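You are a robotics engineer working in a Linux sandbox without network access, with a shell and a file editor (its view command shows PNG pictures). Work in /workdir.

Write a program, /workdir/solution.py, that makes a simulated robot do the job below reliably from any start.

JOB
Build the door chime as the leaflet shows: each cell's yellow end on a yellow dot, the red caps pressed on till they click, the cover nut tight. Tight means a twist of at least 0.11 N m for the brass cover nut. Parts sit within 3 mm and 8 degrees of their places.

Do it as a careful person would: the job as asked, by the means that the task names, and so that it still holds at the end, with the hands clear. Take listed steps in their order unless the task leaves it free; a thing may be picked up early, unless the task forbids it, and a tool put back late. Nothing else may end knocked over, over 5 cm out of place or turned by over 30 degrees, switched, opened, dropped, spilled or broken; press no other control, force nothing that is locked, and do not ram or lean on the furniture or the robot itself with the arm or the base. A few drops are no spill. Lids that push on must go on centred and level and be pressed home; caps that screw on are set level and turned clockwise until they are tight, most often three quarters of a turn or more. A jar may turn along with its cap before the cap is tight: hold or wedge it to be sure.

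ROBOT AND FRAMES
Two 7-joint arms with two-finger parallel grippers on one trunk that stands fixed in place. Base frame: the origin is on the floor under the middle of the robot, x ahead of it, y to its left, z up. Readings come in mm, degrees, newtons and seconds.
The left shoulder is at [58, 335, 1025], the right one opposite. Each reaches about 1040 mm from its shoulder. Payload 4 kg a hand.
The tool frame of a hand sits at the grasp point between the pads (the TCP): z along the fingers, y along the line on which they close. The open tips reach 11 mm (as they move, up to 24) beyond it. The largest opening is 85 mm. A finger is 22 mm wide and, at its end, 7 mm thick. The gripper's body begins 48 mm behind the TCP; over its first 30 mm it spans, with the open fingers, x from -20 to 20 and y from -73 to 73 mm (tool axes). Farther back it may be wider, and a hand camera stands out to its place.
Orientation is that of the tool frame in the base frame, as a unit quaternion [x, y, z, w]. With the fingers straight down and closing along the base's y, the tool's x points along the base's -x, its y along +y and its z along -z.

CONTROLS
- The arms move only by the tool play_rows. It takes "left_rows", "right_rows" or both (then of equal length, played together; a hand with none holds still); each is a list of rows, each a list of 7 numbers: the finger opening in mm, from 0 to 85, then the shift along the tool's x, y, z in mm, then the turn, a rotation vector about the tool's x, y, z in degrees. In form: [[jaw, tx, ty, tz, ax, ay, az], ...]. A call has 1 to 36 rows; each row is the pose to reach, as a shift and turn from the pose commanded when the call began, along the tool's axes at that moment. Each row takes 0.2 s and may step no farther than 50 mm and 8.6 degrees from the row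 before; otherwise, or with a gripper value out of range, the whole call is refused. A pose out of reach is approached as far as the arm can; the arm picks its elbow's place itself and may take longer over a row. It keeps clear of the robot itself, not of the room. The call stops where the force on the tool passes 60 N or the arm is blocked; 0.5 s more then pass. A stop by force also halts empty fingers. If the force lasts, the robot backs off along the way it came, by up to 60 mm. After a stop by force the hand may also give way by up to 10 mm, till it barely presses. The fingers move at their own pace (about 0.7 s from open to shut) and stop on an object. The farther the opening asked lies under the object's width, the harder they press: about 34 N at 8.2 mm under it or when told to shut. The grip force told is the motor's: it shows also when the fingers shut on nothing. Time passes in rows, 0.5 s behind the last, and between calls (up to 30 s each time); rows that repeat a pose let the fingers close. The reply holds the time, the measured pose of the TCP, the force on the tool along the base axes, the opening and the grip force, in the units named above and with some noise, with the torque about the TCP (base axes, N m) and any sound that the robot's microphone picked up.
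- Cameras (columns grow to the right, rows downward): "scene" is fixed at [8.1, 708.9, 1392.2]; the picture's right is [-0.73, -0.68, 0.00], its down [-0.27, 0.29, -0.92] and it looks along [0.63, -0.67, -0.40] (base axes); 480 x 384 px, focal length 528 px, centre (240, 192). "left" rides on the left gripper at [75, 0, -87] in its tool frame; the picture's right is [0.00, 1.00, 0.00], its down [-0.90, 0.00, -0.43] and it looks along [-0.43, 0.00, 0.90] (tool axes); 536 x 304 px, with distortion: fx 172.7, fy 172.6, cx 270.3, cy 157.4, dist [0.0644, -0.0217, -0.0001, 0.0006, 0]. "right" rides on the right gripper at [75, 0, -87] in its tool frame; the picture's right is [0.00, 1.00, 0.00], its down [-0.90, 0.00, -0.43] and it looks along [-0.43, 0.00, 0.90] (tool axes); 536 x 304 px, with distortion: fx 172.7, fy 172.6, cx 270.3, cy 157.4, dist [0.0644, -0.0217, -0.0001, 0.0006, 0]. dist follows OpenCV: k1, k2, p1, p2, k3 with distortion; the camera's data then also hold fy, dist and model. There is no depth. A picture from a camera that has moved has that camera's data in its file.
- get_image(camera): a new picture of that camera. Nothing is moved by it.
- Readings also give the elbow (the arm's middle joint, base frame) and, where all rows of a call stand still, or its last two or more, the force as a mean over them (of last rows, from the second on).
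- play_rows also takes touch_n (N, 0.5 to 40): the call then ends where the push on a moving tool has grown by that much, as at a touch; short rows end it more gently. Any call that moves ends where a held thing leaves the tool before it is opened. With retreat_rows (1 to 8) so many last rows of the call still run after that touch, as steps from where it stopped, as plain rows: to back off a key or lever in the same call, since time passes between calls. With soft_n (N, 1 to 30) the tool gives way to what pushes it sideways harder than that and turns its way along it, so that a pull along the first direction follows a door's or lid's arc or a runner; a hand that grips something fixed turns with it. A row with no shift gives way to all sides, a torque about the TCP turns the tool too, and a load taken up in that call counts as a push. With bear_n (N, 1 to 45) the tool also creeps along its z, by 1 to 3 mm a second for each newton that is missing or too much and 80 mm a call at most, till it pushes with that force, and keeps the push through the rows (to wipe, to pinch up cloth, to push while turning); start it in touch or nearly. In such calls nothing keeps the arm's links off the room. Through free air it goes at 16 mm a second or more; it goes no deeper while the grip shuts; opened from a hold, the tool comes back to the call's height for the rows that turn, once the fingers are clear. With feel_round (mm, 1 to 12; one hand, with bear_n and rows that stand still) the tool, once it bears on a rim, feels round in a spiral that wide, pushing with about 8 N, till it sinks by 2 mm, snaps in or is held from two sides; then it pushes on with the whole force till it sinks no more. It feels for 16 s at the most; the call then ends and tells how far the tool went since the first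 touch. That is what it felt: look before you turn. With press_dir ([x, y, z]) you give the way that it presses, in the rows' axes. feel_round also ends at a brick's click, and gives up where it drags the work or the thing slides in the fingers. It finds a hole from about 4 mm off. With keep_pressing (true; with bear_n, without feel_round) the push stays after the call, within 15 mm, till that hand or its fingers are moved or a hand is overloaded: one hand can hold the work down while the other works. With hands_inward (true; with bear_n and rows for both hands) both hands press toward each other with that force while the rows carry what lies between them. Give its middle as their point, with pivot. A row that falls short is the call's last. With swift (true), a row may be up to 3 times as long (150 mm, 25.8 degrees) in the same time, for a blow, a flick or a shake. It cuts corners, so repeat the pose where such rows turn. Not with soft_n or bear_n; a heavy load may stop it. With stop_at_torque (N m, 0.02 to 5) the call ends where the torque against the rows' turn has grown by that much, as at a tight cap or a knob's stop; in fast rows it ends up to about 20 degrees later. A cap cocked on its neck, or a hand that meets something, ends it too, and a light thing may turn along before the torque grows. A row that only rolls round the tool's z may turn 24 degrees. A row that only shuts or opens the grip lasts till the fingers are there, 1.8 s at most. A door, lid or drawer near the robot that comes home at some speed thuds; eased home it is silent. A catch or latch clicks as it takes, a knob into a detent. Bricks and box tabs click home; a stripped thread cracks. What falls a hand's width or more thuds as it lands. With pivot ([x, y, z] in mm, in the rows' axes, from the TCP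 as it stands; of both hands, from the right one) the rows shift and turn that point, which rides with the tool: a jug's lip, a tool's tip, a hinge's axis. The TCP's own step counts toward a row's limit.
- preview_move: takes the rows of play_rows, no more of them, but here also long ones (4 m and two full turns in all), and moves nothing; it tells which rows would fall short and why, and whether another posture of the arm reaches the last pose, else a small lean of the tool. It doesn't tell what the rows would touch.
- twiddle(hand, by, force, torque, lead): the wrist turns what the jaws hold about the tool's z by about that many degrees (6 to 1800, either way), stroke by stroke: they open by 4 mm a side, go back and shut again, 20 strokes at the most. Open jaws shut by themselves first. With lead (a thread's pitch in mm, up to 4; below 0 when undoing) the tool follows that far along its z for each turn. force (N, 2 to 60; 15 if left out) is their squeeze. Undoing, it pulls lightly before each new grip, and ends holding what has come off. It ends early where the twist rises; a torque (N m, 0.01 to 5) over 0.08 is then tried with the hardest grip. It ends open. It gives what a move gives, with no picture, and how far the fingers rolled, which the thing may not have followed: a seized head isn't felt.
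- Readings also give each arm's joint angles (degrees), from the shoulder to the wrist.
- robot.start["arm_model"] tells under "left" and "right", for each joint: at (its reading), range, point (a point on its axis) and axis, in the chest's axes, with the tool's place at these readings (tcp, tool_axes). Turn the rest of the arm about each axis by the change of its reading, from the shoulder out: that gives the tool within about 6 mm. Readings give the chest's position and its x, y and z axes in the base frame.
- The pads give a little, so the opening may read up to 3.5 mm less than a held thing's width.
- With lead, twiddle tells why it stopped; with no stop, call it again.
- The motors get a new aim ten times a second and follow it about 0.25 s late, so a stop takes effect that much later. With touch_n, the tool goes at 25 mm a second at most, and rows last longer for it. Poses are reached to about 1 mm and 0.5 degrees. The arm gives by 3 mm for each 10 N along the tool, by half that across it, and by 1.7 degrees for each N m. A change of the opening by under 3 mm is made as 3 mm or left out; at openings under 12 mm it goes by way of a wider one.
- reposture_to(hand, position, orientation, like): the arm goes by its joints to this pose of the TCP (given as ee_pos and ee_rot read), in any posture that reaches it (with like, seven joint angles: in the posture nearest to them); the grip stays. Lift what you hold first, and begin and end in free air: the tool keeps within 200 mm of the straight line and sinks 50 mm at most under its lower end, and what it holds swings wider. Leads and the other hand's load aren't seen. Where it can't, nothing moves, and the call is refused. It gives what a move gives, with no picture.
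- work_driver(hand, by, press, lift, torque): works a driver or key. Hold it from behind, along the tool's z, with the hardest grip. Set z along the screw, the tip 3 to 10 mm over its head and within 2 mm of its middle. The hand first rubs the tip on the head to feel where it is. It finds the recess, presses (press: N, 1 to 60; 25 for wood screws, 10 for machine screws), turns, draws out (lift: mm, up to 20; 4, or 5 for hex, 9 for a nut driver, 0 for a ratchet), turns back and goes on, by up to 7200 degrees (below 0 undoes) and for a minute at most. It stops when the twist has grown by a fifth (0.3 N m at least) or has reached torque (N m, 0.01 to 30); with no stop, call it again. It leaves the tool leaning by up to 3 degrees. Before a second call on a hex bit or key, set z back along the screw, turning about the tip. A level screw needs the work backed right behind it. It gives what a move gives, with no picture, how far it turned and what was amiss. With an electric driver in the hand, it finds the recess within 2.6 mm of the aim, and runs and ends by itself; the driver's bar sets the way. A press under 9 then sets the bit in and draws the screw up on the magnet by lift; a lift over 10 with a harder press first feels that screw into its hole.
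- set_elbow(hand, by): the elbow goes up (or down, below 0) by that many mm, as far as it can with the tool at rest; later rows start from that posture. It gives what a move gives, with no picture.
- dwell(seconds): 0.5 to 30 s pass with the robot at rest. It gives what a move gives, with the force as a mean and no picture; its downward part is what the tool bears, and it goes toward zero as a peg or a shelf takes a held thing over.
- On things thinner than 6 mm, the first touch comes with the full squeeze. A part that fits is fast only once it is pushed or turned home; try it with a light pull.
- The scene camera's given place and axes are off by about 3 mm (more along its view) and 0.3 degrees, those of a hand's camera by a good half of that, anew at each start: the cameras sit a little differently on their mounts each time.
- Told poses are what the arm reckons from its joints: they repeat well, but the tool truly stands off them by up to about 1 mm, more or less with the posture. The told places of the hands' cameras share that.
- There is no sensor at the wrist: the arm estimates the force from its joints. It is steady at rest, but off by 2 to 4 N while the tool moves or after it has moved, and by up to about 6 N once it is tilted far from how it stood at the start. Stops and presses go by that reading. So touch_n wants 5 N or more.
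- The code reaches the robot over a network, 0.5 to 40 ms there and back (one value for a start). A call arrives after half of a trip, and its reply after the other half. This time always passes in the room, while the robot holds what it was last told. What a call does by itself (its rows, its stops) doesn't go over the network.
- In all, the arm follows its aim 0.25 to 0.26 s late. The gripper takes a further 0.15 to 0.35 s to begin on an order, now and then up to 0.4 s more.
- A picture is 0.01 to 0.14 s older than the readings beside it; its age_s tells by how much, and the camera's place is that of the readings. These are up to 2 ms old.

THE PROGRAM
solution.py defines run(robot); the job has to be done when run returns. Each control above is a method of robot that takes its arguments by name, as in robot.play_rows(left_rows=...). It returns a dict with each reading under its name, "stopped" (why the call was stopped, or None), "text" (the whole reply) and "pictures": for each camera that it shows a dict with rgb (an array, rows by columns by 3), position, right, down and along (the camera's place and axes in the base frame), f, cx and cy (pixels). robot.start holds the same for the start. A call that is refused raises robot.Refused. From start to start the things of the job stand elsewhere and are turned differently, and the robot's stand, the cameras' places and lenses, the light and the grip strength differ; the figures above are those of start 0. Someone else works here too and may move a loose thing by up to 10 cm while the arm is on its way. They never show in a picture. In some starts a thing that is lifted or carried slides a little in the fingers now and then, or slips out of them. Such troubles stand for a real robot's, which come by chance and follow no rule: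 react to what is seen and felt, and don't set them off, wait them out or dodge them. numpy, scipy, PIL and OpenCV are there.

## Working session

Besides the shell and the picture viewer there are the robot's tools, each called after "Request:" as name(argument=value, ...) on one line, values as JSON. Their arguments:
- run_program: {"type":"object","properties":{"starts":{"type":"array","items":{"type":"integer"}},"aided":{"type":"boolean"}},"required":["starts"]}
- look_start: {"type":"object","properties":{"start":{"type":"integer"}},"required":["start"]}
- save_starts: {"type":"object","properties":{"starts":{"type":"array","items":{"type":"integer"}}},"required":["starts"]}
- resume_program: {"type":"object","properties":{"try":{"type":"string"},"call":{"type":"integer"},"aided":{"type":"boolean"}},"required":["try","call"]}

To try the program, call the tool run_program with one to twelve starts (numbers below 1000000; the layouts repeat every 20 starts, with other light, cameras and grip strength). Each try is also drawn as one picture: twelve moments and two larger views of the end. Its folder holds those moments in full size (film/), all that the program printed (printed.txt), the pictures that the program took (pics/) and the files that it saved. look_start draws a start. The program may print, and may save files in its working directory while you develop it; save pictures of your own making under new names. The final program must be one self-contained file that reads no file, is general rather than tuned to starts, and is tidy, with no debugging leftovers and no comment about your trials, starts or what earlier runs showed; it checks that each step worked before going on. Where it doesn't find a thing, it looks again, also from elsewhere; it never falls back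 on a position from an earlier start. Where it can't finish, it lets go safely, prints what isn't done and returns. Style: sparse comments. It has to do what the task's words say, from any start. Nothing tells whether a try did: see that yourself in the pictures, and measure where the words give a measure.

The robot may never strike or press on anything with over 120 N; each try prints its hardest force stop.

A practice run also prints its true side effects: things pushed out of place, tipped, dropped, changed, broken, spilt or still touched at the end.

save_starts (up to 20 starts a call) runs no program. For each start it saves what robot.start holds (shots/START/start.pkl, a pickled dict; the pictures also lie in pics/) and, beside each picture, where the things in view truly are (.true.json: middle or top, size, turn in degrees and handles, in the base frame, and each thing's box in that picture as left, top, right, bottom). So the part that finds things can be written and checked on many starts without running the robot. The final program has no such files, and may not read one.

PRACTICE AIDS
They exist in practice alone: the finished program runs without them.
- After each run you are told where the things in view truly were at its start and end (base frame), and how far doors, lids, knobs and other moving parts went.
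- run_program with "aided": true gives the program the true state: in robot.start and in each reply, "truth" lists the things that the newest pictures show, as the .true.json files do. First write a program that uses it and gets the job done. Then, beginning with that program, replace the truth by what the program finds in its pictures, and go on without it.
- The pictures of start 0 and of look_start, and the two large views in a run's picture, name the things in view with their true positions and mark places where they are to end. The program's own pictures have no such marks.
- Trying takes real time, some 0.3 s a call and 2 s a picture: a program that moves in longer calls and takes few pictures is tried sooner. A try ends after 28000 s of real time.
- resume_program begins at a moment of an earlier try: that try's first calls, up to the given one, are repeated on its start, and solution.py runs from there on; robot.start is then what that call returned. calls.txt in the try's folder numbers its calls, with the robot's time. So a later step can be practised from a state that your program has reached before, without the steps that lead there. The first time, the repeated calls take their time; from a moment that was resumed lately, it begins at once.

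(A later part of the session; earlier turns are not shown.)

Request:
run_program(starts=[104,105,106,107,108,109,110,111,112,113,114,119])

```text
start 104: the program ran to its end; ended at 14 s after 10 calls; force stops 0; side effects: none; picture: runs/044_start104/film.png
truly, at the start (base frame, mm): rubber grommet middle [389.0, 36.0, 910.0], turned -134.0 degrees; green chime cell middle [499.0, 176.0, 917.0], turned -82.0 degrees; rubber grommet middle [383.0, -75.0, 910.0], turned 28.0 degrees; green chime cell middle [505.0, 131.0, 917.0], turned -82.0 degrees; rubber grommet middle [434.0, 68.0, 910.0], turned 109.0 degrees; green chime cell middle [512.0, 87.0, 917.0], turned -82.0 degrees; rubber grommet middle [433.0, 18.0, 910.0], turned -75.0 degrees; green chime cell middle [518.0, 42.0, 917.0], turned -82.0 degrees; long tone bar middle [506.0, -388.0, 919.0], turned -103.0 degrees; short tone bar middle [456.0, -376.0, 919.0], turned -103.0 degrees; blue cell clamp middle [409.0, -365.0, 921.0], turned -103.0 degrees; striker coil middle [580.0, -357.0, 920.0], turned -3.0 degrees; brown chime cover middle [685.0, -389.0, 930.0], turned -89.0 degrees; red push cap middle [403.0, 151.0, 911.0], turned 163.0 degrees; red push cap middle [547.0, 230.0, 911.0], turned 143.0 degrees; red push cap middle [410.0, 220.0, 911.0], turned -17.0 degrees
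truly, at the end (base frame, mm): rubber grommet middle [389.0, 36.0, 910.0], turned -134.0 degrees; green chime cell middle [499.0, 176.0, 917.0], turned -82.0 degrees; rubber grommet middle [383.0, -75.0, 910.0], turned 28.0 degrees; green chime cell middle [505.0, 131.0, 917.0], turned -82.0 degrees; rubber grommet middle [434.0, 68.0, 910.0], turned 109.0 degrees; green chime cell middle [512.0, 87.0, 917.0], turned -82.0 degrees; rubber grommet middle [433.0, 18.0, 910.0], turned -75.0 degrees; green chime cell middle [518.0, 42.0, 917.0], turned -82.0 degrees; long tone bar middle [506.0, -388.0, 919.0], turned -103.0 degrees; short tone bar middle [456.0, -376.0, 919.0], turned -103.0 degrees; blue cell clamp middle [409.0, -365.0, 921.0], turned -103.0 degrees; striker coil middle [580.0, -357.0, 920.0], turned -3.0 degrees; brown chime cover middle [685.0, -389.0, 930.0], turned -89.0 degrees; red push cap middle [403.0, 151.0, 911.0], turned 163.0 degrees; red push cap middle [547.0, 230.0, 911.0], turned 143.0 degrees; red push cap middle [410.0, 220.0, 911.0], turned -17.0 degrees
Stopped: the hand's way is blocked. Not done: fit 1 x cover, fit 1 x long bar, fit 1 x short bar, fit 1 x clamp, fit 1 x coil, fit 4 x cell, fit 4 x cap, fit 4 x grommet, fit 1 x nut, tighten the nut.

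start 105: the program ran to its end; ended at 897 s after 486 calls; force stops 0; side effects: none; picture: runs/044_start105/film.png
truly, at the start (base frame, mm): rubber grommet middle [371.0, 249.0, 910.0], turned -113.0 degrees; green chime cell middle [476.0, 217.0, 917.0], turned -90.0 degrees; rubber grommet middle [328.0, -148.0, 910.0], turned 48.0 degrees; green chime cell middle [476.0, 172.0, 917.0], turned -90.0 degrees; rubber grommet middle [397.0, 79.0, 910.0], turned -170.0 degrees; green chime cell middle [476.0, 127.0, 917.0], turned -90.0 degrees; rubber grommet middle [343.0, 62.0, 910.0], turned 178.0 degrees; green chime cell middle [476.0, 82.0, 917.0], turned -90.0 degrees; long tone bar middle [452.0, -333.0, 919.0], turned -85.0 degrees; short tone bar middle [401.0, -338.0, 919.0], turned -85.0 degrees; blue cell clamp middle [353.0, -342.0, 921.0], turned -85.0 degrees; striker coil middle [515.0, -272.0, 920.0], turned -167.0 degrees; brown chime cover middle [633.0, -325.0, 930.0], turned -90.0 degrees; red push cap middle [379.0, 185.0, 911.0], turned 94.0 degrees; red push cap middle [337.0, 278.0, 911.0], turned 169.0 degrees; red push cap middle [327.0, -224.0, 911.0], turned 5.0 degrees
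truly, at the end (base frame, mm): green chime cell middle [425.0, -37.0, 923.0], turned 90.0 degrees; green chime cell middle [424.0, -9.0, 923.0], turned -90.0 degrees; green chime cell middle [425.0, -93.0, 923.0], turned 90.0 degrees; green chime cell middle [423.0, -65.0, 923.0], turned -90.0 degrees; long tone bar middle [469.0, -81.0, 931.0], turned -90.0 degrees; short tone bar middle [379.0, -81.0, 931.0], turned -90.0 degrees; blue cell clamp middle [424.0, -51.0, 935.0], turned -90.0 degrees; striker coil middle [424.0, -171.0, 928.0], turned -90.0 degrees; brown chime cover middle [424.0, -81.0, 938.0], turned -90.0 degrees; red push cap middle [379.0, -41.0, 939.0], turned 94.0 degrees; red push cap middle [379.0, -121.0, 939.0], turned 169.0 degrees; red push cap middle [469.0, -137.0, 939.0], turned 6.0 degrees; red push cap middle [469.0, -25.0, 939.0], turned 159.0 degrees; brass cover nut middle [424.0, -139.0, 959.0], turned 90.0 degrees; brass latch bolt middle [368.0, 340.0, 919.0], turned -90.0 degrees; black lock cover middle [453.0, 390.0, 920.0], turned -90.0 degrees
The chime is built.

start 106: the program ran to its end; ended at 968 s after 507 calls; force stops 0; side effects: none; picture: runs/044_start106/film.png
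truly, at the start (base frame, mm): rubber grommet middle [325.0, 128.0, 910.0], turned 131.0 degrees; green chime cell middle [453.0, 317.0, 917.0], turned -84.0 degrees; rubber grommet middle [333.0, -96.0, 910.0], turned -36.0 degrees; green chime cell middle [458.0, 272.0, 917.0], turned -84.0 degrees; rubber grommet middle [603.0, 379.0, 910.0], turned 51.0 degrees; green chime cell middle [463.0, 227.0, 917.0], turned -84.0 degrees; rubber grommet middle [344.0, 342.0, 910.0], turned 20.0 degrees; green chime cell middle [468.0, 183.0, 917.0], turned -84.0 degrees; long tone bar middle [477.0, -242.0, 919.0], turned -88.0 degrees; short tone bar middle [426.0, -244.0, 919.0], turned -88.0 degrees; blue cell clamp middle [378.0, -246.0, 921.0], turned -88.0 degrees; striker coil middle [520.0, -225.0, 920.0], turned 0.0 degrees; brown chime cover middle [620.0, -217.0, 930.0], turned -86.0 degrees; red push cap middle [358.0, 408.0, 911.0], turned -149.0 degrees; red push cap middle [342.0, 184.0, 911.0], turned 159.0 degrees; red push cap middle [429.0, 378.0, 911.0], turned 84.0 degrees
truly, at the end (base frame, mm): green chime cell middle [422.0, 38.0, 923.0], turned -90.0 degrees; green chime cell middle [423.0, 9.0, 923.0], turned -90.0 degrees; green chime cell middle [422.0, 94.0, 923.0], turned -91.0 degrees; green chime cell middle [423.0, 66.0, 923.0], turned 90.0 degrees; long tone bar middle [467.0, 21.0, 931.0], turned -90.0 degrees; short tone bar middle [377.0, 22.0, 931.0], turned -90.0 degrees; blue cell clamp middle [422.0, 52.0, 935.0], turned -90.0 degrees; striker coil middle [421.0, -68.0, 928.0], turned 90.0 degrees; brown chime cover middle [421.0, 22.0, 938.0], turned -90.0 degrees; red push cap middle [377.0, 62.0, 940.0], turned -179.0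 degrees; red push cap middle [467.0, -34.0, 939.0], turned 158.0 degrees; red push cap middle [377.0, -18.0, 939.0], turned 54.0 degrees; red push cap middle [467.0, 78.0, 939.0], turned -175.0 degrees; brass cover nut middle [422.0, -36.0, 959.0], turned 6.0 degrees; brass latch bolt middle [368.0, 440.0, 919.0], turned -90.0 degrees; black lock cover middle [453.0, 490.0, 920.0], turned -90.0 degrees
The chime is built.

start 107: the program ran to its end; ended at 922 s after 482 calls; force stops 0; side effects: none; picture: runs/044_start107/film.png
truly, at the start (base frame, mm): rubber grommet middle [680.0, 399.0, 910.0], turned 91.0 degrees; green chime cell middle [576.0, 317.0, 917.0], turned -90.0 degrees; rubber grommet middle [609.0, 371.0, 910.0], turned 14.0 degrees; green chime cell middle [576.0, 272.0, 917.0], turned -90.0 degrees; rubber grommet middle [428.0, 1.0, 910.0], turned 174.0 degrees; green chime cell middle [576.0, 227.0, 917.0], turned -90.0 degrees; rubber grommet middle [527.0, 368.0, 910.0], turned -160.0 degrees; green chime cell middle [576.0, 182.0, 917.0], turned -90.0 degrees; long tone bar middle [543.0, -215.0, 919.0], turned -96.0 degrees; short tone bar middle [492.0, -210.0, 919.0], turned -96.0 degrees; blue cell clamp middle [444.0, -206.0, 921.0], turned -96.0 degrees; striker coil middle [600.0, -275.0, 920.0], turned -5.0 degrees; brown chime cover middle [733.0, -225.0, 930.0], turned -90.0 degrees; red push cap middle [507.0, 244.0, 911.0], turned 133.0 degrees; red push cap middle [437.0, 285.0, 911.0], turned 131.0 degrees; red push cap middle [620.0, 429.0, 911.0], turned 155.0 degrees
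truly, at the end (base frame, mm): green chime cell middle [526.0, 7.0, 923.0], turned 90.0 degrees; green chime cell middle [525.0, 35.0, 923.0], turned -90.0 degrees; green chime cell middle [525.0, 91.0, 923.0], turned -90.0 degrees; green chime cell middle [525.0, 63.0, 923.0], turned 90.0 degrees; long tone bar middle [570.0, 20.0, 931.0], turned -90.0 degrees; short tone bar middle [480.0, 20.0, 931.0], turned -90.0 degrees; blue cell clamp middle [525.0, 49.0, 935.0], turned -90.0 degrees; striker coil middle [525.0, -70.0, 928.0], turned 90.0 degrees; brown chime cover middle [525.0, 20.0, 938.0], turned -90.0 degrees; red push cap middle [570.0, -36.0, 939.0], turned 134.0 degrees; red push cap middle [480.0, 59.0, 939.0], turned 116.0 degrees; red push cap middle [480.0, -21.0, 939.0], turned 124.0 degrees; red push cap middle [570.0, 76.0, 939.0], turned -21.0 degrees; brass cover nut middle [525.0, -39.0, 959.0], turned -159.0 degrees; brass latch bolt middle [468.0, 440.0, 919.0], turned -90.0 degrees; steel thumb nut middle [468.0, 499.0, 912.0], turned -90.0 degrees
The chime is built.

start 108: the program ran to its end; ended at 935 s after 491 calls; force stops 0; side effects: none; picture: runs/044_start108/film.png
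truly, at the start (base frame, mm): rubber grommet middle [416.0, 278.0, 910.0], turned -44.0 degrees; green chime cell middle [576.0, 267.0, 917.0], turned -90.0 degrees; rubber grommet middle [432.0, -23.0, 910.0], turned -25.0 degrees; green chime cell middle [576.0, 222.0, 917.0], turned -90.0 degrees; rubber grommet middle [515.0, 336.0, 910.0], turned 2.0 degrees; green chime cell middle [576.0, 177.0, 917.0], turned -90.0 degrees; rubber grommet middle [439.0, 121.0, 910.0], turned -169.0 degrees; green chime cell middle [576.0, 132.0, 917.0], turned -90.0 degrees; long tone bar middle [564.0, -299.0, 919.0], turned -90.0 degrees; short tone bar middle [513.0, -299.0, 919.0], turned -90.0 degrees; blue cell clamp middle [465.0, -300.0, 921.0], turned -90.0 degrees; striker coil middle [623.0, -256.0, 920.0], turned 143.0 degrees; brown chime cover middle [734.0, -271.0, 930.0], turned -90.0 degrees; red push cap middle [509.0, 171.0, 911.0], turned 37.0 degrees; red push cap middle [484.0, 335.0, 911.0], turned 19.0 degrees; red push cap middle [431.0, 89.0, 911.0], turned 102.0 degrees
truly, at the end (base frame, mm): green chime cell middle [524.0, -46.0, 923.0], turned 90.0 degrees; green chime cell middle [525.0, 10.0, 923.0], turned 90.0 degrees; green chime cell middle [524.0, -18.0, 923.0], turned -90.0 degrees; green chime cell middle [524.0, 38.0, 923.0], turned -90.0 degrees; long tone bar middle [569.0, -34.0, 931.0], turned -90.0 degrees; short tone bar middle [478.0, -33.0, 931.0], turned -90.0 degrees; blue cell clamp middle [524.0, -3.0, 935.0], turned -90.0 degrees; striker coil middle [523.0, -124.0, 928.0], turned 90.0 degrees; brown chime cover middle [524.0, -34.0, 938.0], turned -90.0 degrees; red push cap middle [569.0, -90.0, 939.0], turned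 36.0 degrees; red push cap middle [479.0, 6.0, 939.0], turned 12.0 degrees; red push cap middle [569.0, 22.0, 939.0], turned 101.0 degrees; red push cap middle [479.0, -74.0, 939.0], turned 150.0 degrees; brass cover nut middle [524.0, -92.0, 959.0], turned -43.0 degrees; brass latch bolt middle [468.0, 390.0, 919.0], turned -90.0 degrees; steel thumb nut middle [468.0, 449.0, 912.0], turned -90.0 degrees
The chime is built.

start 109: the program ran to its end; ended at 16 s after 13 calls; force stops 0; side effects: none; picture: runs/044_start109/film.png
truly, at the start (base frame, mm): rubber grommet middle [413.0, 91.0, 910.0], turned 77.0 degrees; green chime cell middle [471.0, 156.0, 917.0], turned -86.0 degrees; rubber grommet middle [379.0, 84.0, 910.0], turned -112.0 degrees; green chime cell middle [475.0, 111.0, 917.0], turned -86.0 degrees; rubber grommet middle [333.0, -93.0, 910.0], turned 102.0 degrees; green chime cell middle [478.0, 66.0, 917.0], turned -86.0 degrees; rubber grommet middle [415.0, 29.0, 910.0], turned 12.0 degrees; green chime cell middle [481.0, 22.0, 917.0], turned -86.0 degrees; long tone bar middle [443.0, -389.0, 919.0], turned -92.0 degrees; short tone bar middle [392.0, -387.0, 919.0], turned -92.0 degrees; blue cell clamp middle [344.0, -386.0, 921.0], turned -92.0 degrees; striker coil middle [506.0, -311.0, 920.0], turned 74.0 degrees; brown chime cover middle [637.0, -378.0, 930.0], turned -91.0 degrees; red push cap middle [398.0, 240.0, 911.0], turned 3.0 degrees; red push cap middle [310.0, 13.0, 911.0], turned 106.0 degrees; red push cap middle [368.0, 177.0, 911.0], turned -160.0 degrees
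truly, at the end (base frame, mm): rubber grommet middle [413.0, 91.0, 910.0], turned 77.0 degrees; green chime cell middle [471.0, 156.0, 917.0], turned -86.0 degrees; rubber grommet middle [379.0, 84.0, 910.0], turned -112.0 degrees; green chime cell middle [475.0, 111.0, 917.0], turned -86.0 degrees; rubber grommet middle [333.0, -93.0, 910.0], turned 102.0 degrees; green chime cell middle [478.0, 66.0, 917.0], turned -86.0 degrees; rubber grommet middle [415.0, 29.0, 910.0], turned 12.0 degrees; green chime cell middle [481.0, 22.0, 917.0], turned -86.0 degrees; long tone bar middle [443.0, -389.0, 919.0], turned -92.0 degrees; short tone bar middle [392.0, -387.0, 919.0], turned -92.0 degrees; blue cell clamp middle [344.0, -386.0, 921.0], turned -92.0 degrees; striker coil middle [506.0, -311.0, 920.0], turned 74.0 degrees; brown chime cover middle [637.0, -378.0, 930.0], turned -91.0 degrees; red push cap middle [398.0, 240.0, 911.0], turned 3.0 degrees; red push cap middle [310.0, 13.0, 911.0], turned 106.0 degrees; red push cap middle [368.0, 177.0, 911.0], turned -160.0 degrees
Stopped: the hand's way is blocked. Not done: fit 1 x cover, fit 1 x long bar, fit 1 x short bar, fit 1 x clamp, fit 1 x coil, fit 4 x cell, fit 4 x cap, fit 4 x grommet, fit 1 x nut, tighten the nut.
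The hand could not be put aside: the hand's way is blocked.

start 110: the program ran to its end; ended at 991 s after 508 calls; force stops 0; side effects: none; picture: runs/044_start110/film.png
truly, at the start (base frame, mm): rubber grommet middle [500.0, 172.0, 910.0], turned 26.0 degrees; green chime cell middle [564.0, 295.0, 917.0], turned -86.0 degrees; rubber grommet middle [660.0, 356.0, 910.0], turned -59.0 degrees; green chime cell middle [567.0, 250.0, 917.0], turned -86.0 degrees; rubber grommet middle [452.0, 318.0, 910.0], turned -78.0 degrees; green chime cell middle [571.0, 205.0, 917.0], turned -86.0 degrees; rubber grommet middle [507.0, 307.0, 910.0], turned 108.0 degrees; green chime cell middle [574.0, 160.0, 917.0], turned -86.0 degrees; long tone bar middle [547.0, -270.0, 919.0], turned -86.0 degrees; short tone bar middle [496.0, -274.0, 919.0], turned -86.0 degrees; blue cell clamp middle [448.0, -277.0, 921.0], turned -86.0 degrees; striker coil middle [619.0, -249.0, 920.0], turned 35.0 degrees; brown chime cover middle [733.0, -275.0, 930.0], turned -90.0 degrees; red push cap middle [484.0, 266.0, 911.0], turned 41.0 degrees; red push cap middle [426.0, 67.0, 911.0], turned 76.0 degrees; red push cap middle [652.0, 314.0, 911.0], turned -161.0 degrees
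truly, at the end (base frame, mm): green chime cell middle [525.0, -45.0, 923.0], turned 90.0 degrees; green chime cell middle [525.0, 40.0, 923.0], turned -90.0 degrees; green chime cell middle [525.0, -17.0, 923.0], turned -90.0 degrees; green chime cell middle [525.0, 11.0, 923.0], turned 90.0 degrees; long tone bar middle [570.0, -32.0, 931.0], turned -90.0 degrees; short tone bar middle [479.0, -32.0, 931.0], turned -90.0 degrees; blue cell clamp middle [525.0, -2.0, 935.0], turned -90.0 degrees; striker coil middle [524.0, -122.0, 928.0], turned 90.0 degrees; brown chime cover middle [524.0, -32.0, 938.0], turned -90.0 degrees; red push cap middle [480.0, 8.0, 939.0], turned 39.0 degrees; red push cap middle [570.0, 24.0, 939.0], turned 76.0 degrees; red push cap middle [480.0, -72.0, 939.0], turned -70.0 degrees; red push cap middle [570.0, -88.0, 939.0], turned -157.0 degrees; brass cover nut middle [525.0, -90.0, 959.0], turned 56.0 degrees; brass latch bolt middle [468.0, 390.0, 919.0], turned -90.0 degrees; steel thumb nut middle [468.0, 449.0, 912.0], turned -90.0 degrees
The chime is built.

start 111: the program ran to its end; ended at 877 s after 469 calls; force stops 0; side effects: none; picture: runs/044_start111/film.png
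truly, at the start (base frame, mm): rubber grommet middle [451.0, 228.0, 910.0], turned 153.0 degrees; green chime cell middle [521.0, 253.0, 917.0], turned -89.0 degrees; rubber grommet middle [467.0, 68.0, 910.0], turned -175.0 degrees; green chime cell middle [522.0, 208.0, 917.0], turned -89.0 degrees; rubber grommet middle [432.0, 148.0, 910.0], turned -123.0 degrees; green chime cell middle [523.0, 163.0, 917.0], turned -89.0 degrees; rubber grommet middle [396.0, 115.0, 910.0], turned -51.0 degrees; green chime cell middle [524.0, 118.0, 917.0], turned -89.0 degrees; long tone bar middle [487.0, -347.0, 919.0], turned -95.0 degrees; short tone bar middle [437.0, -342.0, 919.0], turned -95.0 degrees; blue cell clamp middle [389.0, -338.0, 921.0], turned -95.0 degrees; striker coil middle [570.0, -273.0, 920.0], turned -123.0 degrees; brown chime cover middle [684.0, -337.0, 930.0], turned -89.0 degrees; red push cap middle [423.0, 64.0, 911.0], turned 159.0 degrees; red push cap middle [372.0, 271.0, 911.0], turned -27.0 degrees; red push cap middle [357.0, 22.0, 911.0], turned -86.0 degrees
truly, at the end (base frame, mm): green chime cell middle [472.0, -38.0, 923.0], turned 90.0 degrees; green chime cell middle [472.0, -10.0, 923.0], turned -90.0 degrees; green chime cell middle [472.0, -66.0, 923.0], turned -90.0 degrees; green chime cell middle [472.0, -94.0, 923.0], turned 90.0 degrees; long tone bar middle [516.0, -82.0, 931.0], turned -90.0 degrees; short tone bar middle [427.0, -82.0, 931.0], turned -90.0 degrees; blue cell clamp middle [472.0, -52.0, 935.0], turned -90.0 degrees; striker coil middle [472.0, -172.0, 928.0], turned -90.0 degrees; brown chime cover middle [471.0, -82.0, 938.0], turned -90.0 degrees; red push cap middle [427.0, -42.0, 939.0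], turned 159.0 degrees; red push cap middle [427.0, -122.0, 939.0], turned -27.0 degrees; red push cap middle [517.0, -138.0, 939.0], turned -86.0 degrees; red push cap middle [516.0, -26.0, 939.0], turned -116.0 degrees; brass cover nut middle [472.0, -140.0, 959.0], turned 42.0 degrees; brass latch bolt middle [418.0, 340.0, 919.0], turned -90.0 degrees; steel thumb nut middle [418.0, 399.0, 912.0], turned -90.0 degrees
The chime is built.

start 112: the program ran to its end; ended at 900 s after 476 calls; force stops 0; side effects: none; picture: runs/044_start112/film.png
truly, at the start (base frame, mm): rubber grommet middle [510.0, 382.0, 910.0], turned 59.0 degrees; green chime cell middle [562.0, 323.0, 917.0], turned -89.0 degrees; rubber grommet middle [472.0, 188.0, 910.0], turned -156.0 degrees; green chime cell middle [563.0, 278.0, 917.0], turned -89.0 degrees; rubber grommet middle [454.0, 156.0, 910.0], turned -84.0 degrees; green chime cell middle [563.0, 233.0, 917.0], turned -89.0 degrees; rubber grommet middle [414.0, 40.0, 910.0], turned -147.0 degrees; green chime cell middle [564.0, 188.0, 917.0], turned -89.0 degrees; long tone bar middle [535.0, -240.0, 919.0], turned -98.0 degrees; short tone bar middle [485.0, -233.0, 919.0], turned -98.0 degrees; blue cell clamp middle [437.0, -226.0, 921.0], turned -98.0 degrees; striker coil middle [606.0, -226.0, 920.0], turned 97.0 degrees; brown chime cover middle [727.0, -222.0, 930.0], turned -90.0 degrees; red push cap middle [442.0, 388.0, 911.0], turned -111.0 degrees; red push cap middle [702.0, 403.0, 911.0], turned 135.0 degrees; red push cap middle [438.0, 101.0, 911.0], turned 179.0 degrees
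truly, at the end (base frame, mm): green chime cell middle [522.0, 7.0, 923.0], turned 90.0 degrees; green chime cell middle [521.0, 34.0, 923.0], turned -90.0 degrees; green chime cell middle [522.0, 90.0, 923.0], turned -90.0 degrees; green chime cell middle [522.0, 63.0, 923.0], turned 90.0 degrees; long tone bar middle [566.0, 18.0, 931.0], turned -89.0 degrees; short tone bar middle [476.0, 19.0, 931.0], turned -90.0 degrees; blue cell clamp middle [521.0, 48.0, 935.0], turned -90.0 degrees; striker coil middle [522.0, -71.0, 928.0], turned 90.0 degrees; brown chime cover middle [521.0, 18.0, 938.0], turned -90.0 degrees; red push cap middle [476.0, 58.0, 939.0], turned -141.0 degrees; red push cap middle [476.0, -22.0, 939.0], turned -135.0 degrees; red push cap middle [566.0, 75.0, 939.0], turned 179.0 degrees; red push cap middle [566.0, -37.0, 939.0], turned -15.0 degrees; brass cover nut middle [521.0, -39.0, 959.0], turned 44.0 degrees; brass latch bolt middle [468.0, 440.0, 919.0], turned -90.0 degrees; steel thumb nut middle [468.0, 499.0, 912.0], turned -90.0 degrees
The chime is built.

start 113: the program ran to its end; ended at 885 s after 480 calls; force stops 0; side effects: none; picture: runs/044_start113/film.png
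truly, at the start (base frame, mm): rubber grommet middle [656.0, 364.0, 910.0], turned 104.0 degrees; green chime cell middle [612.0, 317.0, 917.0], turned -89.0 degrees; rubber grommet middle [483.0, -129.0, 910.0], turned -63.0 degrees; green chime cell middle [613.0, 272.0, 917.0], turned -89.0 degrees; rubber grommet middle [499.0, 317.0, 910.0], turned -85.0 degrees; green chime cell middle [615.0, 227.0, 917.0], turned -89.0 degrees; rubber grommet middle [515.0, 227.0, 910.0], turned -136.0 degrees; green chime cell middle [616.0, 182.0, 917.0], turned -89.0 degrees; long tone bar middle [601.0, -305.0, 919.0], turned -93.0 degrees; short tone bar middle [550.0, -302.0, 919.0], turned -93.0 degrees; blue cell clamp middle [502.0, -300.0, 921.0], turned -93.0 degrees; striker coil middle [663.0, -251.0, 920.0], turned 172.0 degrees; brown chime cover middle [783.0, -275.0, 930.0], turned -90.0 degrees; red push cap middle [529.0, 139.0, 911.0], turned 107.0 degrees; red push cap middle [504.0, 178.0, 911.0], turned -76.0 degrees; red push cap middle [476.0, 113.0, 911.0], turned -91.0 degrees
truly, at the end (base frame, mm): green chime cell middle [573.0, -43.0, 923.0], turned 91.0 degrees; green chime cell middle [572.0, -15.0, 923.0], turned -89.0 degrees; green chime cell middle [572.0, 13.0, 923.0], turned 91.0 degrees; green chime cell middle [572.0, 41.0, 923.0], turned -90.0 degrees; long tone bar middle [617.0, -30.0, 931.0], turned -90.0 degrees; short tone bar middle [527.0, -31.0, 931.0], turned -89.0 degrees; blue cell clamp middle [572.0, -1.0, 935.0], turned -89.0 degrees; striker coil middle [573.0, -121.0, 928.0], turned -89.0 degrees; brown chime cover middle [572.0, -31.0, 938.0], turned -89.0 degrees; red push cap middle [618.0, -86.0, 939.0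], turned 107.0 degrees; red push cap middle [527.0, 9.0, 939.0], turned -75.0 degrees; red push cap middle [617.0, 26.0, 939.0], turned -90.0 degrees; red push cap middle [528.0, -71.0, 939.0], turned 152.0 degrees; brass cover nut middle [573.0, -89.0, 959.0], turned -82.0 degrees; brass latch bolt middle [518.0, 390.0, 919.0], turned -90.0 degrees; steel thumb nut middle [518.0, 449.0, 912.0], turned -90.0 degrees
The chime is built.

start 114: the program ran to its end; ended at 890 s after 474 calls; force stops 0; side effects: none; picture: runs/044_start114/film.png
truly, at the start (base frame, mm): rubber grommet middle [486.0, -14.0, 910.0], turned 18.0 degrees; green chime cell middle [626.0, 218.0, 917.0], turned -90.0 degrees; rubber grommet middle [485.0, 89.0, 910.0], turned -105.0 degrees; green chime cell middle [626.0, 173.0, 917.0], turned -90.0 degrees; rubber grommet middle [569.0, 224.0, 910.0], turned -31.0 degrees; green chime cell middle [626.0, 128.0, 917.0], turned -90.0 degrees; rubber grommet middle [541.0, 152.0, 910.0], turned -151.0 degrees; green chime cell middle [626.0, 83.0, 917.0], turned -90.0 degrees; long tone bar middle [594.0, -354.0, 919.0], turned -93.0 degrees; short tone bar middle [543.0, -352.0, 919.0], turned -93.0 degrees; blue cell clamp middle [495.0, -349.0, 921.0], turned -93.0 degrees; striker coil middle [660.0, -245.0, 920.0], turned 76.0 degrees; brown chime cover middle [783.0, -325.0, 930.0], turned -90.0 degrees; red push cap middle [485.0, 173.0, 911.0], turned 89.0 degrees; red push cap middle [542.0, 109.0, 911.0], turned -93.0 degrees; red push cap middle [505.0, 234.0, 911.0], turned -20.0 degrees
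truly, at the end (base frame, mm): green chime cell middle [573.0, -95.0, 923.0], turned 90.0 degrees; green chime cell middle [574.0, -40.0, 923.0], turned 90.0 degrees; green chime cell middle [573.0, -68.0, 923.0], turned -90.0 degrees; green chime cell middle [573.0, -12.0, 923.0], turned -90.0 degrees; long tone bar middle [618.0, -84.0, 931.0], turned -90.0 degrees; short tone bar middle [528.0, -83.0, 931.0], turned -90.0 degrees; blue cell clamp middle [573.0, -54.0, 935.0], turned -90.0 degrees; striker coil middle [572.0, -173.0, 928.0], turned 90.0 degrees; brown chime cover middle [573.0, -84.0, 938.0], turned -90.0 degrees; red push cap middle [527.0, -123.0, 939.0], turned 89.0 degrees; red push cap middle [617.0, -140.0, 939.0], turned -94.0 degrees; red push cap middle [528.0, -43.0, 939.0], turned -20.0 degrees; red push cap middle [618.0, -28.0, 939.0], turned 179.0 degrees; brass cover nut middle [572.0, -141.0, 959.0], turned 118.0 degrees; brass latch bolt middle [518.0, 340.0, 919.0], turned -90.0 degrees; bar rest middle [544.0, -352.0, 911.0], turned -93.0 degrees
The chime is built.

start 119: the program ran to its end; ended at 1036 s after 559 calls; force stops 0; side effects: none; picture: runs/044_start119/film.png
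truly, at the start (base frame, mm): rubber grommet middle [447.0, 211.0, 910.0], turned -157.0 degrees; green chime cell middle [526.0, 317.0, 917.0], turned -90.0 degrees; rubber grommet middle [407.0, 197.0, 910.0], turned -7.0 degrees; green chime cell middle [526.0, 272.0, 917.0], turned -90.0 degrees; rubber grommet middle [450.0, 298.0, 910.0], turned -105.0 degrees; green chime cell middle [526.0, 227.0, 917.0], turned -90.0 degrees; rubber grommet middle [462.0, 179.0, 910.0], turned 79.0 degrees; green chime cell middle [526.0, 182.0, 917.0], turned -90.0 degrees; long tone bar middle [503.0, -235.0, 919.0], turned -90.0 degrees; short tone bar middle [452.0, -235.0, 919.0], turned -90.0 degrees; blue cell clamp middle [404.0, -235.0, 921.0], turned -90.0 degrees; striker coil middle [561.0, -152.0, 920.0], turned -153.0 degrees; brown chime cover middle [678.0, -224.0, 930.0], turned -95.0 degrees; red push cap middle [412.0, 278.0, 911.0], turned 134.0 degrees; red push cap middle [367.0, 59.0, 911.0], turned 57.0 degrees; red push cap middle [384.0, 146.0, 911.0], turned -10.0 degrees
truly, at the end (base frame, mm): green chime cell middle [474.0, 5.0, 923.0], turned 91.0 degrees; green chime cell middle [473.0, 33.0, 923.0], turned -89.0 degrees; green chime cell middle [473.0, 89.0, 923.0], turned -90.0 degrees; green chime cell middle [474.0, 61.0, 923.0], turned 91.0 degrees; long tone bar middle [519.0, 19.0, 931.0], turned -89.0 degrees; short tone bar middle [429.0, 17.0, 931.0], turned -89.0 degrees; blue cell clamp middle [473.0, 48.0, 935.0], turned -89.0 degrees; striker coil middle [475.0, -73.0, 928.0], turned -89.0 degrees; brown chime cover middle [473.0, 17.0, 938.0], turned -89.0 degrees; red push cap middle [428.0, 57.0, 939.0], turned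 135.0 degrees; red push cap middle [518.0, 74.0, 939.0], turned 60.0 degrees; red push cap middle [519.0, -38.0, 939.0], turned -9.0 degrees; red push cap middle [429.0, -23.0, 939.0], turned -161.0 degrees; brass cover nut middle [474.0, -40.0, 959.0], turned -155.0 degrees; brass latch bolt middle [418.0, 440.0, 919.0], turned -90.0 degrees; bar rest middle [453.0, -235.0, 911.0], turned -90.0 degrees
The chime is built.
```

```bash
cd /workdir && ls runs/044_start104 runs/044_start104/pics runs/044_start109/pics && cat runs/044_start104/calls.txt runs/044_start104/printed.txt; echo; cat runs/044_start109/calls.txt runs/044_start109/printed.txt
```

```text
runs/044_start104:
calls.txt
film
film.png
pics
printed.txt
solution.py

runs/044_start104/pics:
000_left.json
000_left.png
000_right.json
000_right.png
000_scene.json
000_scene.png
004_right.json
004_right.png
006_right.json
006_right.png

runs/044_start109/pics:
000_left.json
000_left.png
000_right.json
000_right.png
000_scene.json
000_scene.png
004_right.json
004_right.png
006_right.json
006_right.png
1 2.9 s play_rows
2 5.4 s play_rows
3 5.4 s get_image
4 7.5 s play_rows
5 7.5 s get_image
6 9.1 s play_rows
7 10.1 s play_rows
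8 11.0 s play_rows
9 12.2 s play_rows
10 14.1 s play_rows
Stopped: the hand's way is blocked. Not done: fit 1 x cover, fit 1 x long bar, fit 1 x short bar, fit 1 x clamp, fit 1 x coil, fit 4 x cell, fit 4 x cap, fit 4 x grommet, fit 1 x nut, tighten the nut.

1 3.1 s play_rows
2 6.1 s play_rows
3 6.1 s get_image
4 8.2 s play_rows
5 8.2 s get_image
6 9.9 s play_rows
7 10.8 s play_rows
8 11.7 s play_rows
9 12.5 s play_rows
10 13.2 s play_rows
11 13.9 s play_rows
12 14.8 s play_rows
13 15.7 s play_rows
Stopped: the hand's way is blocked. Not done: fit 1 x cover, fit 1 x long bar, fit 1 x short bar, fit 1 x clamp, fit 1 x coil, fit 4 x cell, fit 4 x cap, fit 4 x grommet, fit 1 x nut, tighten the nut.
The hand could not be put aside: the hand's way is blocked.
```

```bash
cd /workdir && wc -l src/*.py && sed -n 1,260p src/d_job.py
```

```text
  292 src/a_vision.py
  346 src/b_parts.py
  194 src/c_hand.py
  831 src/d_job.py
   47 src/z_debug.py
 1710 total


# ---------------------------------------------------------------- the job

TRANSIT, LANE, EDGE, BACK, WALL = 72.0, 45.0, -135.0, 306.0, 490.0
# Places in the chime's frame, and the hand's pitch, from which the bench is looked over.
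OVERVIEWS = {"left": [(-170, -10, 130, 0), (-340, -10, 130, 0), (-420, 130, 170, 25), (-260, 90, 160, 20)],
             "right": [(0, -20, 130, 0), (170, -10, 130, 0), (290, -10, 130, 0), (280, 130, 180, 25),
                       (190, 130, 180, 25)]}
FIXTURES = ([(pose(), (230, 125, PLATE_TOP)), (pose(STUD_X), (10, 10, STUD_TOP))]
            + [(pose(-30, 23.5 * j), (105, 11, 20)) for j in (-1, 1)]
            + [(pose(x, y * j), (10, 10, 14)) for x, y in ((-105.5, 53), (105.5, 53), (78, 18), (102, 18)) for j in (-1, 1)]
            + [(pose(x, y), (8, 8, PIN_TOP)) for x, y in (*PINS, (-102.5, 0), (42.5, 0))])
KIT = {COVER: 1, LONG_BAR: 1, SHORT_BAR: 1, CLAMP: 1, COIL: 1, CELL: 4, CAP: 4, GROMMET: 4, NUT: 1}
# Heights over its seat: where a part first meets the chime, where it counts as in, where it is sent;
# and the push that it may get.
SEATING = {CELL: (9, 6, -6, 25), CLAMP: (9.5, 2.5, -3, 10), COIL: (8, 2.5, -3, 8), GROMMET: (22, 2.5, -2, 14),
           LONG_BAR: (12, 4, 2, 10), SHORT_BAR: (12, 4, 2, 10), CAP: (8, 4, -3, 14), COVER: (17, 2.5, -3, 12),
           NUT: (5.6, 2.3, -6, 8)}
# How far over its seat a part may stand once it is pressed, and the hardest press that it may get.
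PRESSES = {CELL: (1, 38), CLAMP: (1.5, 15), COIL: (1.5, 15), GROMMET: (2, 5), LONG_BAR: (1.5, 12),
           SHORT_BAR: (1.5, 12), CAP: (0.5, 45), COVER: (1.5, 15), NUT: (2.5, -9)}
COVER_SEAT, NUT_SEAT = pose(z=PLATE_TOP), pose(STUD_X, 0, 47)
THREADED, THREAD, TIGHT = 19.5, 6.7, 0.17


class Failure(Exception):
    pass


class Blocked(Failure):
    pass


def aligned(T, other):
    """T, or T turned half round, whichever is more like the other pose."""
    return T @ pose(yaw=180 * (T[:3, 0] @ other[:3, 0] < 0))


def distances(points, T, size):
    p = apply(inv(T), points) - [0, 0, size[2] / 2]
    return np.linalg.norm(np.maximum(np.abs(p) - np.divide(size, 2), 0), axis=-1)


class Job:
    def __init__(self, robot):
        self.robot = robot
        self.left, self.right = Hand(robot, "left"), Hand(robot, "right")
        self.active = self.chime = self.bench = self.sides = None
        self.leaflets, self.racks, self.homes = [], [], {}
        self.random = np.random.default_rng(0)
        self.needed = dict(KIT)
        self.loose = {part: [] for part in KIT}
        self.measured = None
        self.todo, self.built, self.misses, self.laid = [], [], [], []

    # ------------------------------------------------------------ getting about

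    def park(self, hand):
        y = 400 if hand is self.left else -330
        if self.chime is not None:
            y = self.chime[1, 3] + (430 if hand is self.left else -310)
        goal = hand.facing(pose(400, y, hand.shoulder[2] + 80), 0 if hand is self.left else -60)
        if hand.chime is None:
            hand.raise_elbow()
            hand.move(goal)
        else:
            self.travel(hand, goal, above=50)

    def use(self, hand):
        if self.active not in (None, hand):
            self.park(self.active)
        self.active = hand

    def cruise(self, hand):
        """The TCP's height over the bench at which fingers and load pass over everything."""
        if not hand.load:
            return TRANSIT + TIPS
        underside = apply(inv(hand.grip), box(*hand.load.size[:2], 0, 0))
        return TRANSIT + max(TIPS, hand.grip[2, 3], -underside[:, 2].min())

    def unwind(self, hand):
        """Sets the arm's posture right, high over the bench's front."""
        H = pose(430, hand.sign * np.clip(hand.sign * hand.aim[1, 3], 100, 270), hand.shoulder[2] + 90)
        H = hand.facing(H, hand.bearing(H) + hand.sign * hand.roll(hand.aim))
        hand.move(*self.route(hand, H, 50, LANE), touch_n=20)
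        if np.linalg.norm(hand.at[:3, 3] - H[:3, 3]) < 60:
            with suppress(self.robot.Refused):
                hand.unwind()

    def route(self, hand, goal, above, lane):
        """Poses that lead to goal above everything on the bench, keeping in front of the leaflet."""
        C = hand.chime if self.bench is None else self.bench
        turn = abs(hand.coordinates(goal)[6] - hand.coordinates(hand.aim)[6])
        if hand.load:
            lane = min(lane, 75 - hand.load.size[0 if turn > 25 else 1] / 2)
        ends = []
        for H in (hand.aim, goal):
            _, v, w = apply(inv(C), H[:3, 3])
            lifted = raised(H, max(0, self.cruise(hand) + above - w))
            # Turning a steeply tilted hand would swing the elbow out.
            turning = lifted if tilt_of(H) < 27 else pose(*lifted[:3, 3], yaw_of(H))
            ends.append([lifted, pose(*C[:3, 1] * min(0, lane - v)) @ turning])
        way = ends[0] + ends[1][::-1]
        if apart(hand.aim, goal) < 40 and turn < 20 and not above:
            way = [raised(H, max(hand.aim[2, 3], goal[2, 3]) - H[2, 3]) for H in (hand.aim, goal)]
        elif hand.load and hand.load.size[1] < 100:
            way = self.skim(hand, way, above, min(hand.aim[2, 3], goal[2, 3]))
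        return [hand.leaned(H) for H in way + [goal]]

    def skim(self, hand, way, above, lowest):
        """The way, lowered to what is needed to carry the load clear: a part that slips should not fall far."""
        way = [posed(p) for p in hand.steps(way[0], way[1:], 25)]
        points = np.array([apply(H, np.vstack([hand.outline(), envelope(hand.gap)])) for H in way])
        bench = [(self.bench, (2000, 2000, 10)), (self.bench @ pose(-600), (420, 600, 50))]
        boxes, drops = self.obstacles() + self.leaflets + bench, np.zeros(len(way))
        for _ in range(6):
            lowered = points - np.outer(drops, [0, 0, 1])[:, None]
            drops += np.maximum(np.min([distances(lowered, *b).min(1) for b in boxes], axis=0) - 15 - above, 0)
        drops = np.clip(ndimage.minimum_filter1d(drops, 3), 0, [max(H[2, 3] - lowest, 0) for H in way])
        return [raised(H, -drop) for H, drop in zip(way, drops)]

    def wrist_out(self, H):
        """How far the wrist stands towards the side wall."""
        return apply(inv(self.bench) @ H, [0, 0, WRIST])[0]

    def travel(self, hand, goal, above=0, lane=LANE, jaw=None, rest=2):
        hand.raise_elbow()
        wary = self.bench is not None and max(map(self.wrist_out, (hand.aim, goal))) > WALL - 175
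        for again in range(3):
            if hand.wound_up() and apart(hand.aim, goal) > 40 or hand.joints[5] < 0 or again == 2:
                self.unwind(hand)
            care = {"touch_n": 15} if again else {}
            if not hand.move(*self.route(hand, goal, above + 40 * bool(again), lane), jaw=jaw, rest=rest,
                             step=32 if hand.load else 45, wary=wary, **care):
                return
        raise Blocked("the hand's way is blocked")

    def obstacles(self, ignore=None):
        boxes = [(self.chime @ T, size) for T, size in FIXTURES]
        things = [(part, self.chime @ seat) for part, seat in self.built]
        things += [(part, T) for part in KIT for T in self.likely(part) if T is not ignore]
        for part, T in things:
            under = T[2, 3] - self.chime[2, 3]
            shapes = [(T, (230, 125, 39)), (T @ pose(-26), (96, 24, 51))] if part is COVER else [(T, part.size)]
            boxes += [(raised(P, -under), np.add(size, [0, 0, under])) for P, size in shapes]
        return boxes

    def crowding(self, poses, gap, ignore):
        """A cost for each pose of a hand that comes near other things, or near a grip that has just failed."""
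        points = np.array([apply(H, envelope(gap)) for H in poses])
        u, v, w = np.moveaxis(apply(inv(self.bench), points), -1, 0)
        cost = 40 * np.maximum(0, -w.min(1)) + 8 * np.maximum(0, np.maximum(u - WALL, v - BACK).max(1))
        for T, (length, width, height) in self.obstacles(ignore):
            if np.linalg.norm(points[:, 0] - T[:3, 3], axis=1).min() < 250:
                cost += 40 * np.maximum(3 - distances(points, T, (length, width, height - 3)).min(1), 0)
        for leaflet in self.leaflets:
            room = distances(points, *leaflet)
            cost += 8 * np.maximum(16 - room.min(1), 0) + 10 * (room == 0).sum(1)
        for miss in self.misses:
            cost += [150 * np.exp(-(apart(H, miss) / 6) ** 2 - (wrap(yaw_of(H) - yaw_of(miss), 180) / 25) ** 2)
                     for H in poses]
        return cost

    # ------------------------------------------------------------ finding the way round

    def find_chime(self, hand):
        hand.raise_elbow()
        for x, y in ((400, -70), (480, -70), (400, -220), (400, 80)):
            hand.move(hand.facing(pose(x, y, hand.shoulder[2] + 90)), jaw=85, rest=2)
            view = hand.look()
            for z in hand.shoulder[2] - np.array([120, 150, 90, 180]):
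                for rough, in candidates(view, PLATE, np.array([x + 80, y, z]), 280):
                    fit = lying([view], PLATE, rough, 8, 30)
                    fit = lying([view], PLATE, fit.pose, 4, 10)
                    if fit.score > 0.7 and fit.support > 60:
                        return aligned(fit.pose, pose(yaw=-90) if self.chime is None else self.chime)
        raise Failure("the chime's base was not found")

    def calibrate(self, hand):
        """Views the base from four sides and feels its height, then fits it and the camera's mount."""
        self.use(hand)
        for again in range(3):
            C = hand.chime = self.find_chime(hand) if again or self.chime is None else self.chime
            views = []
            for k in range(4):
                self.travel(hand, hand.facing(C @ pose(-30 * hand.sign, 0, 105)) @ pose(yaw=hand.sign * 90 * k), jaw=85)
                views.append(hand.look())
                hand.wood = views[-1].wood
            _, C, score = fit_mount(views, lying(views, PLATE, C, 12, 30).pose)
            log("plate", untwist(inv(hand.chime) @ C), score)  #D
            if score < 0.6:
                continue
            bed = pose(*apply(C, [-30, 0, BED_TOP + TIPS]), yaw_of(hand.aim))
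            self.travel(hand, raised(bed, 25), jaw=0)
            self.touch(hand, raised(bed, -20), slack=35)
            mount, C, score = fit_mount(views, raised(C, hand.at[2, 3] - bed[2, 3]))
            hand.rise(60)
            log("mount", hand.side, mount, untwist(C), score)  #D
            if abs(mount[:3]).max() < 12 and score > 0.6:
                hand.mount, hand.chime = mount, C
                return views
        raise Failure("the chime's base could not be measured")

    def touch(self, hand, goal, slack=1e9, force=7, step=10):
        """Moves towards goal until the hand meets something within slack of it."""
        for _ in range(3):
            stopped = hand.move(goal, step=step, touch_n=force)
            if not stopped or np.linalg.norm(hand.at[:3, 3] - goal[:3, 3]) < slack:
                break
        return stopped

    def read_dots(self, views):
        """Turns the chime's frame so that the dots lie in the cradles, and tells each one's side."""
        def yellow(C):
            return np.array([[np.mean([share(view, "brass", apply(C, cylinder(5, BED_TOP, BED_TOP, x, y)))
                                       for view in views]) for y in (-DOT_Y, DOT_Y)] for x in CRADLES])

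        turn = max(pose(), pose(yaw=180), key=lambda T: np.ptp(yellow(self.right.chime @ T), axis=1).sum())
        self.chime = self.right.chime = self.right.chime @ turn
        log("dots", yellow(self.chime).tolist())  #D
        return np.where(yellow(self.chime).argmax(1), 1, -1)

    def overviews(self, hand, shift=0):
        self.use(hand)
        views = []
        for u, v, w, pitch in OVERVIEWS[hand.side]:
            H = hand.facing(self.bench @ pose(u + shift, v, w)) @ pitched(-pitch)
            self.travel(hand, H, jaw=85, lane=130 if hand.aim[2, 3] > H[2, 3] - 55 else LANE)
            views.append(hand.look())
        return views

    def find_leaflets(self, views):
        """Leaning boxes for the leaflets, from the white along their feet."""
        us, vs = np.arange(-640, 320, 4), np.arange(80, 170, 2)
        grid = apply(self.bench, np.dstack([*np.meshgrid(us, vs), np.zeros((len(vs), len(us)))]))
        white, count = 0, 1e-6
        for view in views:
            colour, seen = view.colours_at(grid)
            seen &= np.linalg.norm(grid - view.eye, axis=2) < 400
            white, count = white + likeness(colour, "white") * seen, count + seen
        white = white / count > 0.4
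        foot = int(np.argmax(white[:, us > -300].sum(1) > 50))
        runs = ndimage.label(ndimage.binary_closing(white[max(foot - 4, 0):foot + 5].any(0), np.ones(5)))[0]
        for run, in ndimage.find_objects(runs):
            u0, u1 = us[run][0] - 2, us[run][-1] + 2
            if u1 - u0 > 60:
                T = self.bench @ pose((u0 + u1) / 2, vs[foot] - 3) @ rolled(-23)
                self.leaflets.append((T @ pose(0, 100, -100), (u1 - u0, 200, 400)))
                log("leaflet", u0, u1, vs[foot])  #D

    def likely(self, part):
        return self.loose[part][:self.needed[part]]

    def pages(self):
        return [apply(T, box(length, 0, 100, height, 0, -width / 2)) for T, (length, width, height) in self.leaflets]

    def on_bench(self, T):
        u, v, _ = apply(inv(self.bench), T[:3, 3])
        return abs(u) < WALL and EDGE + 3 < v < BACK
```

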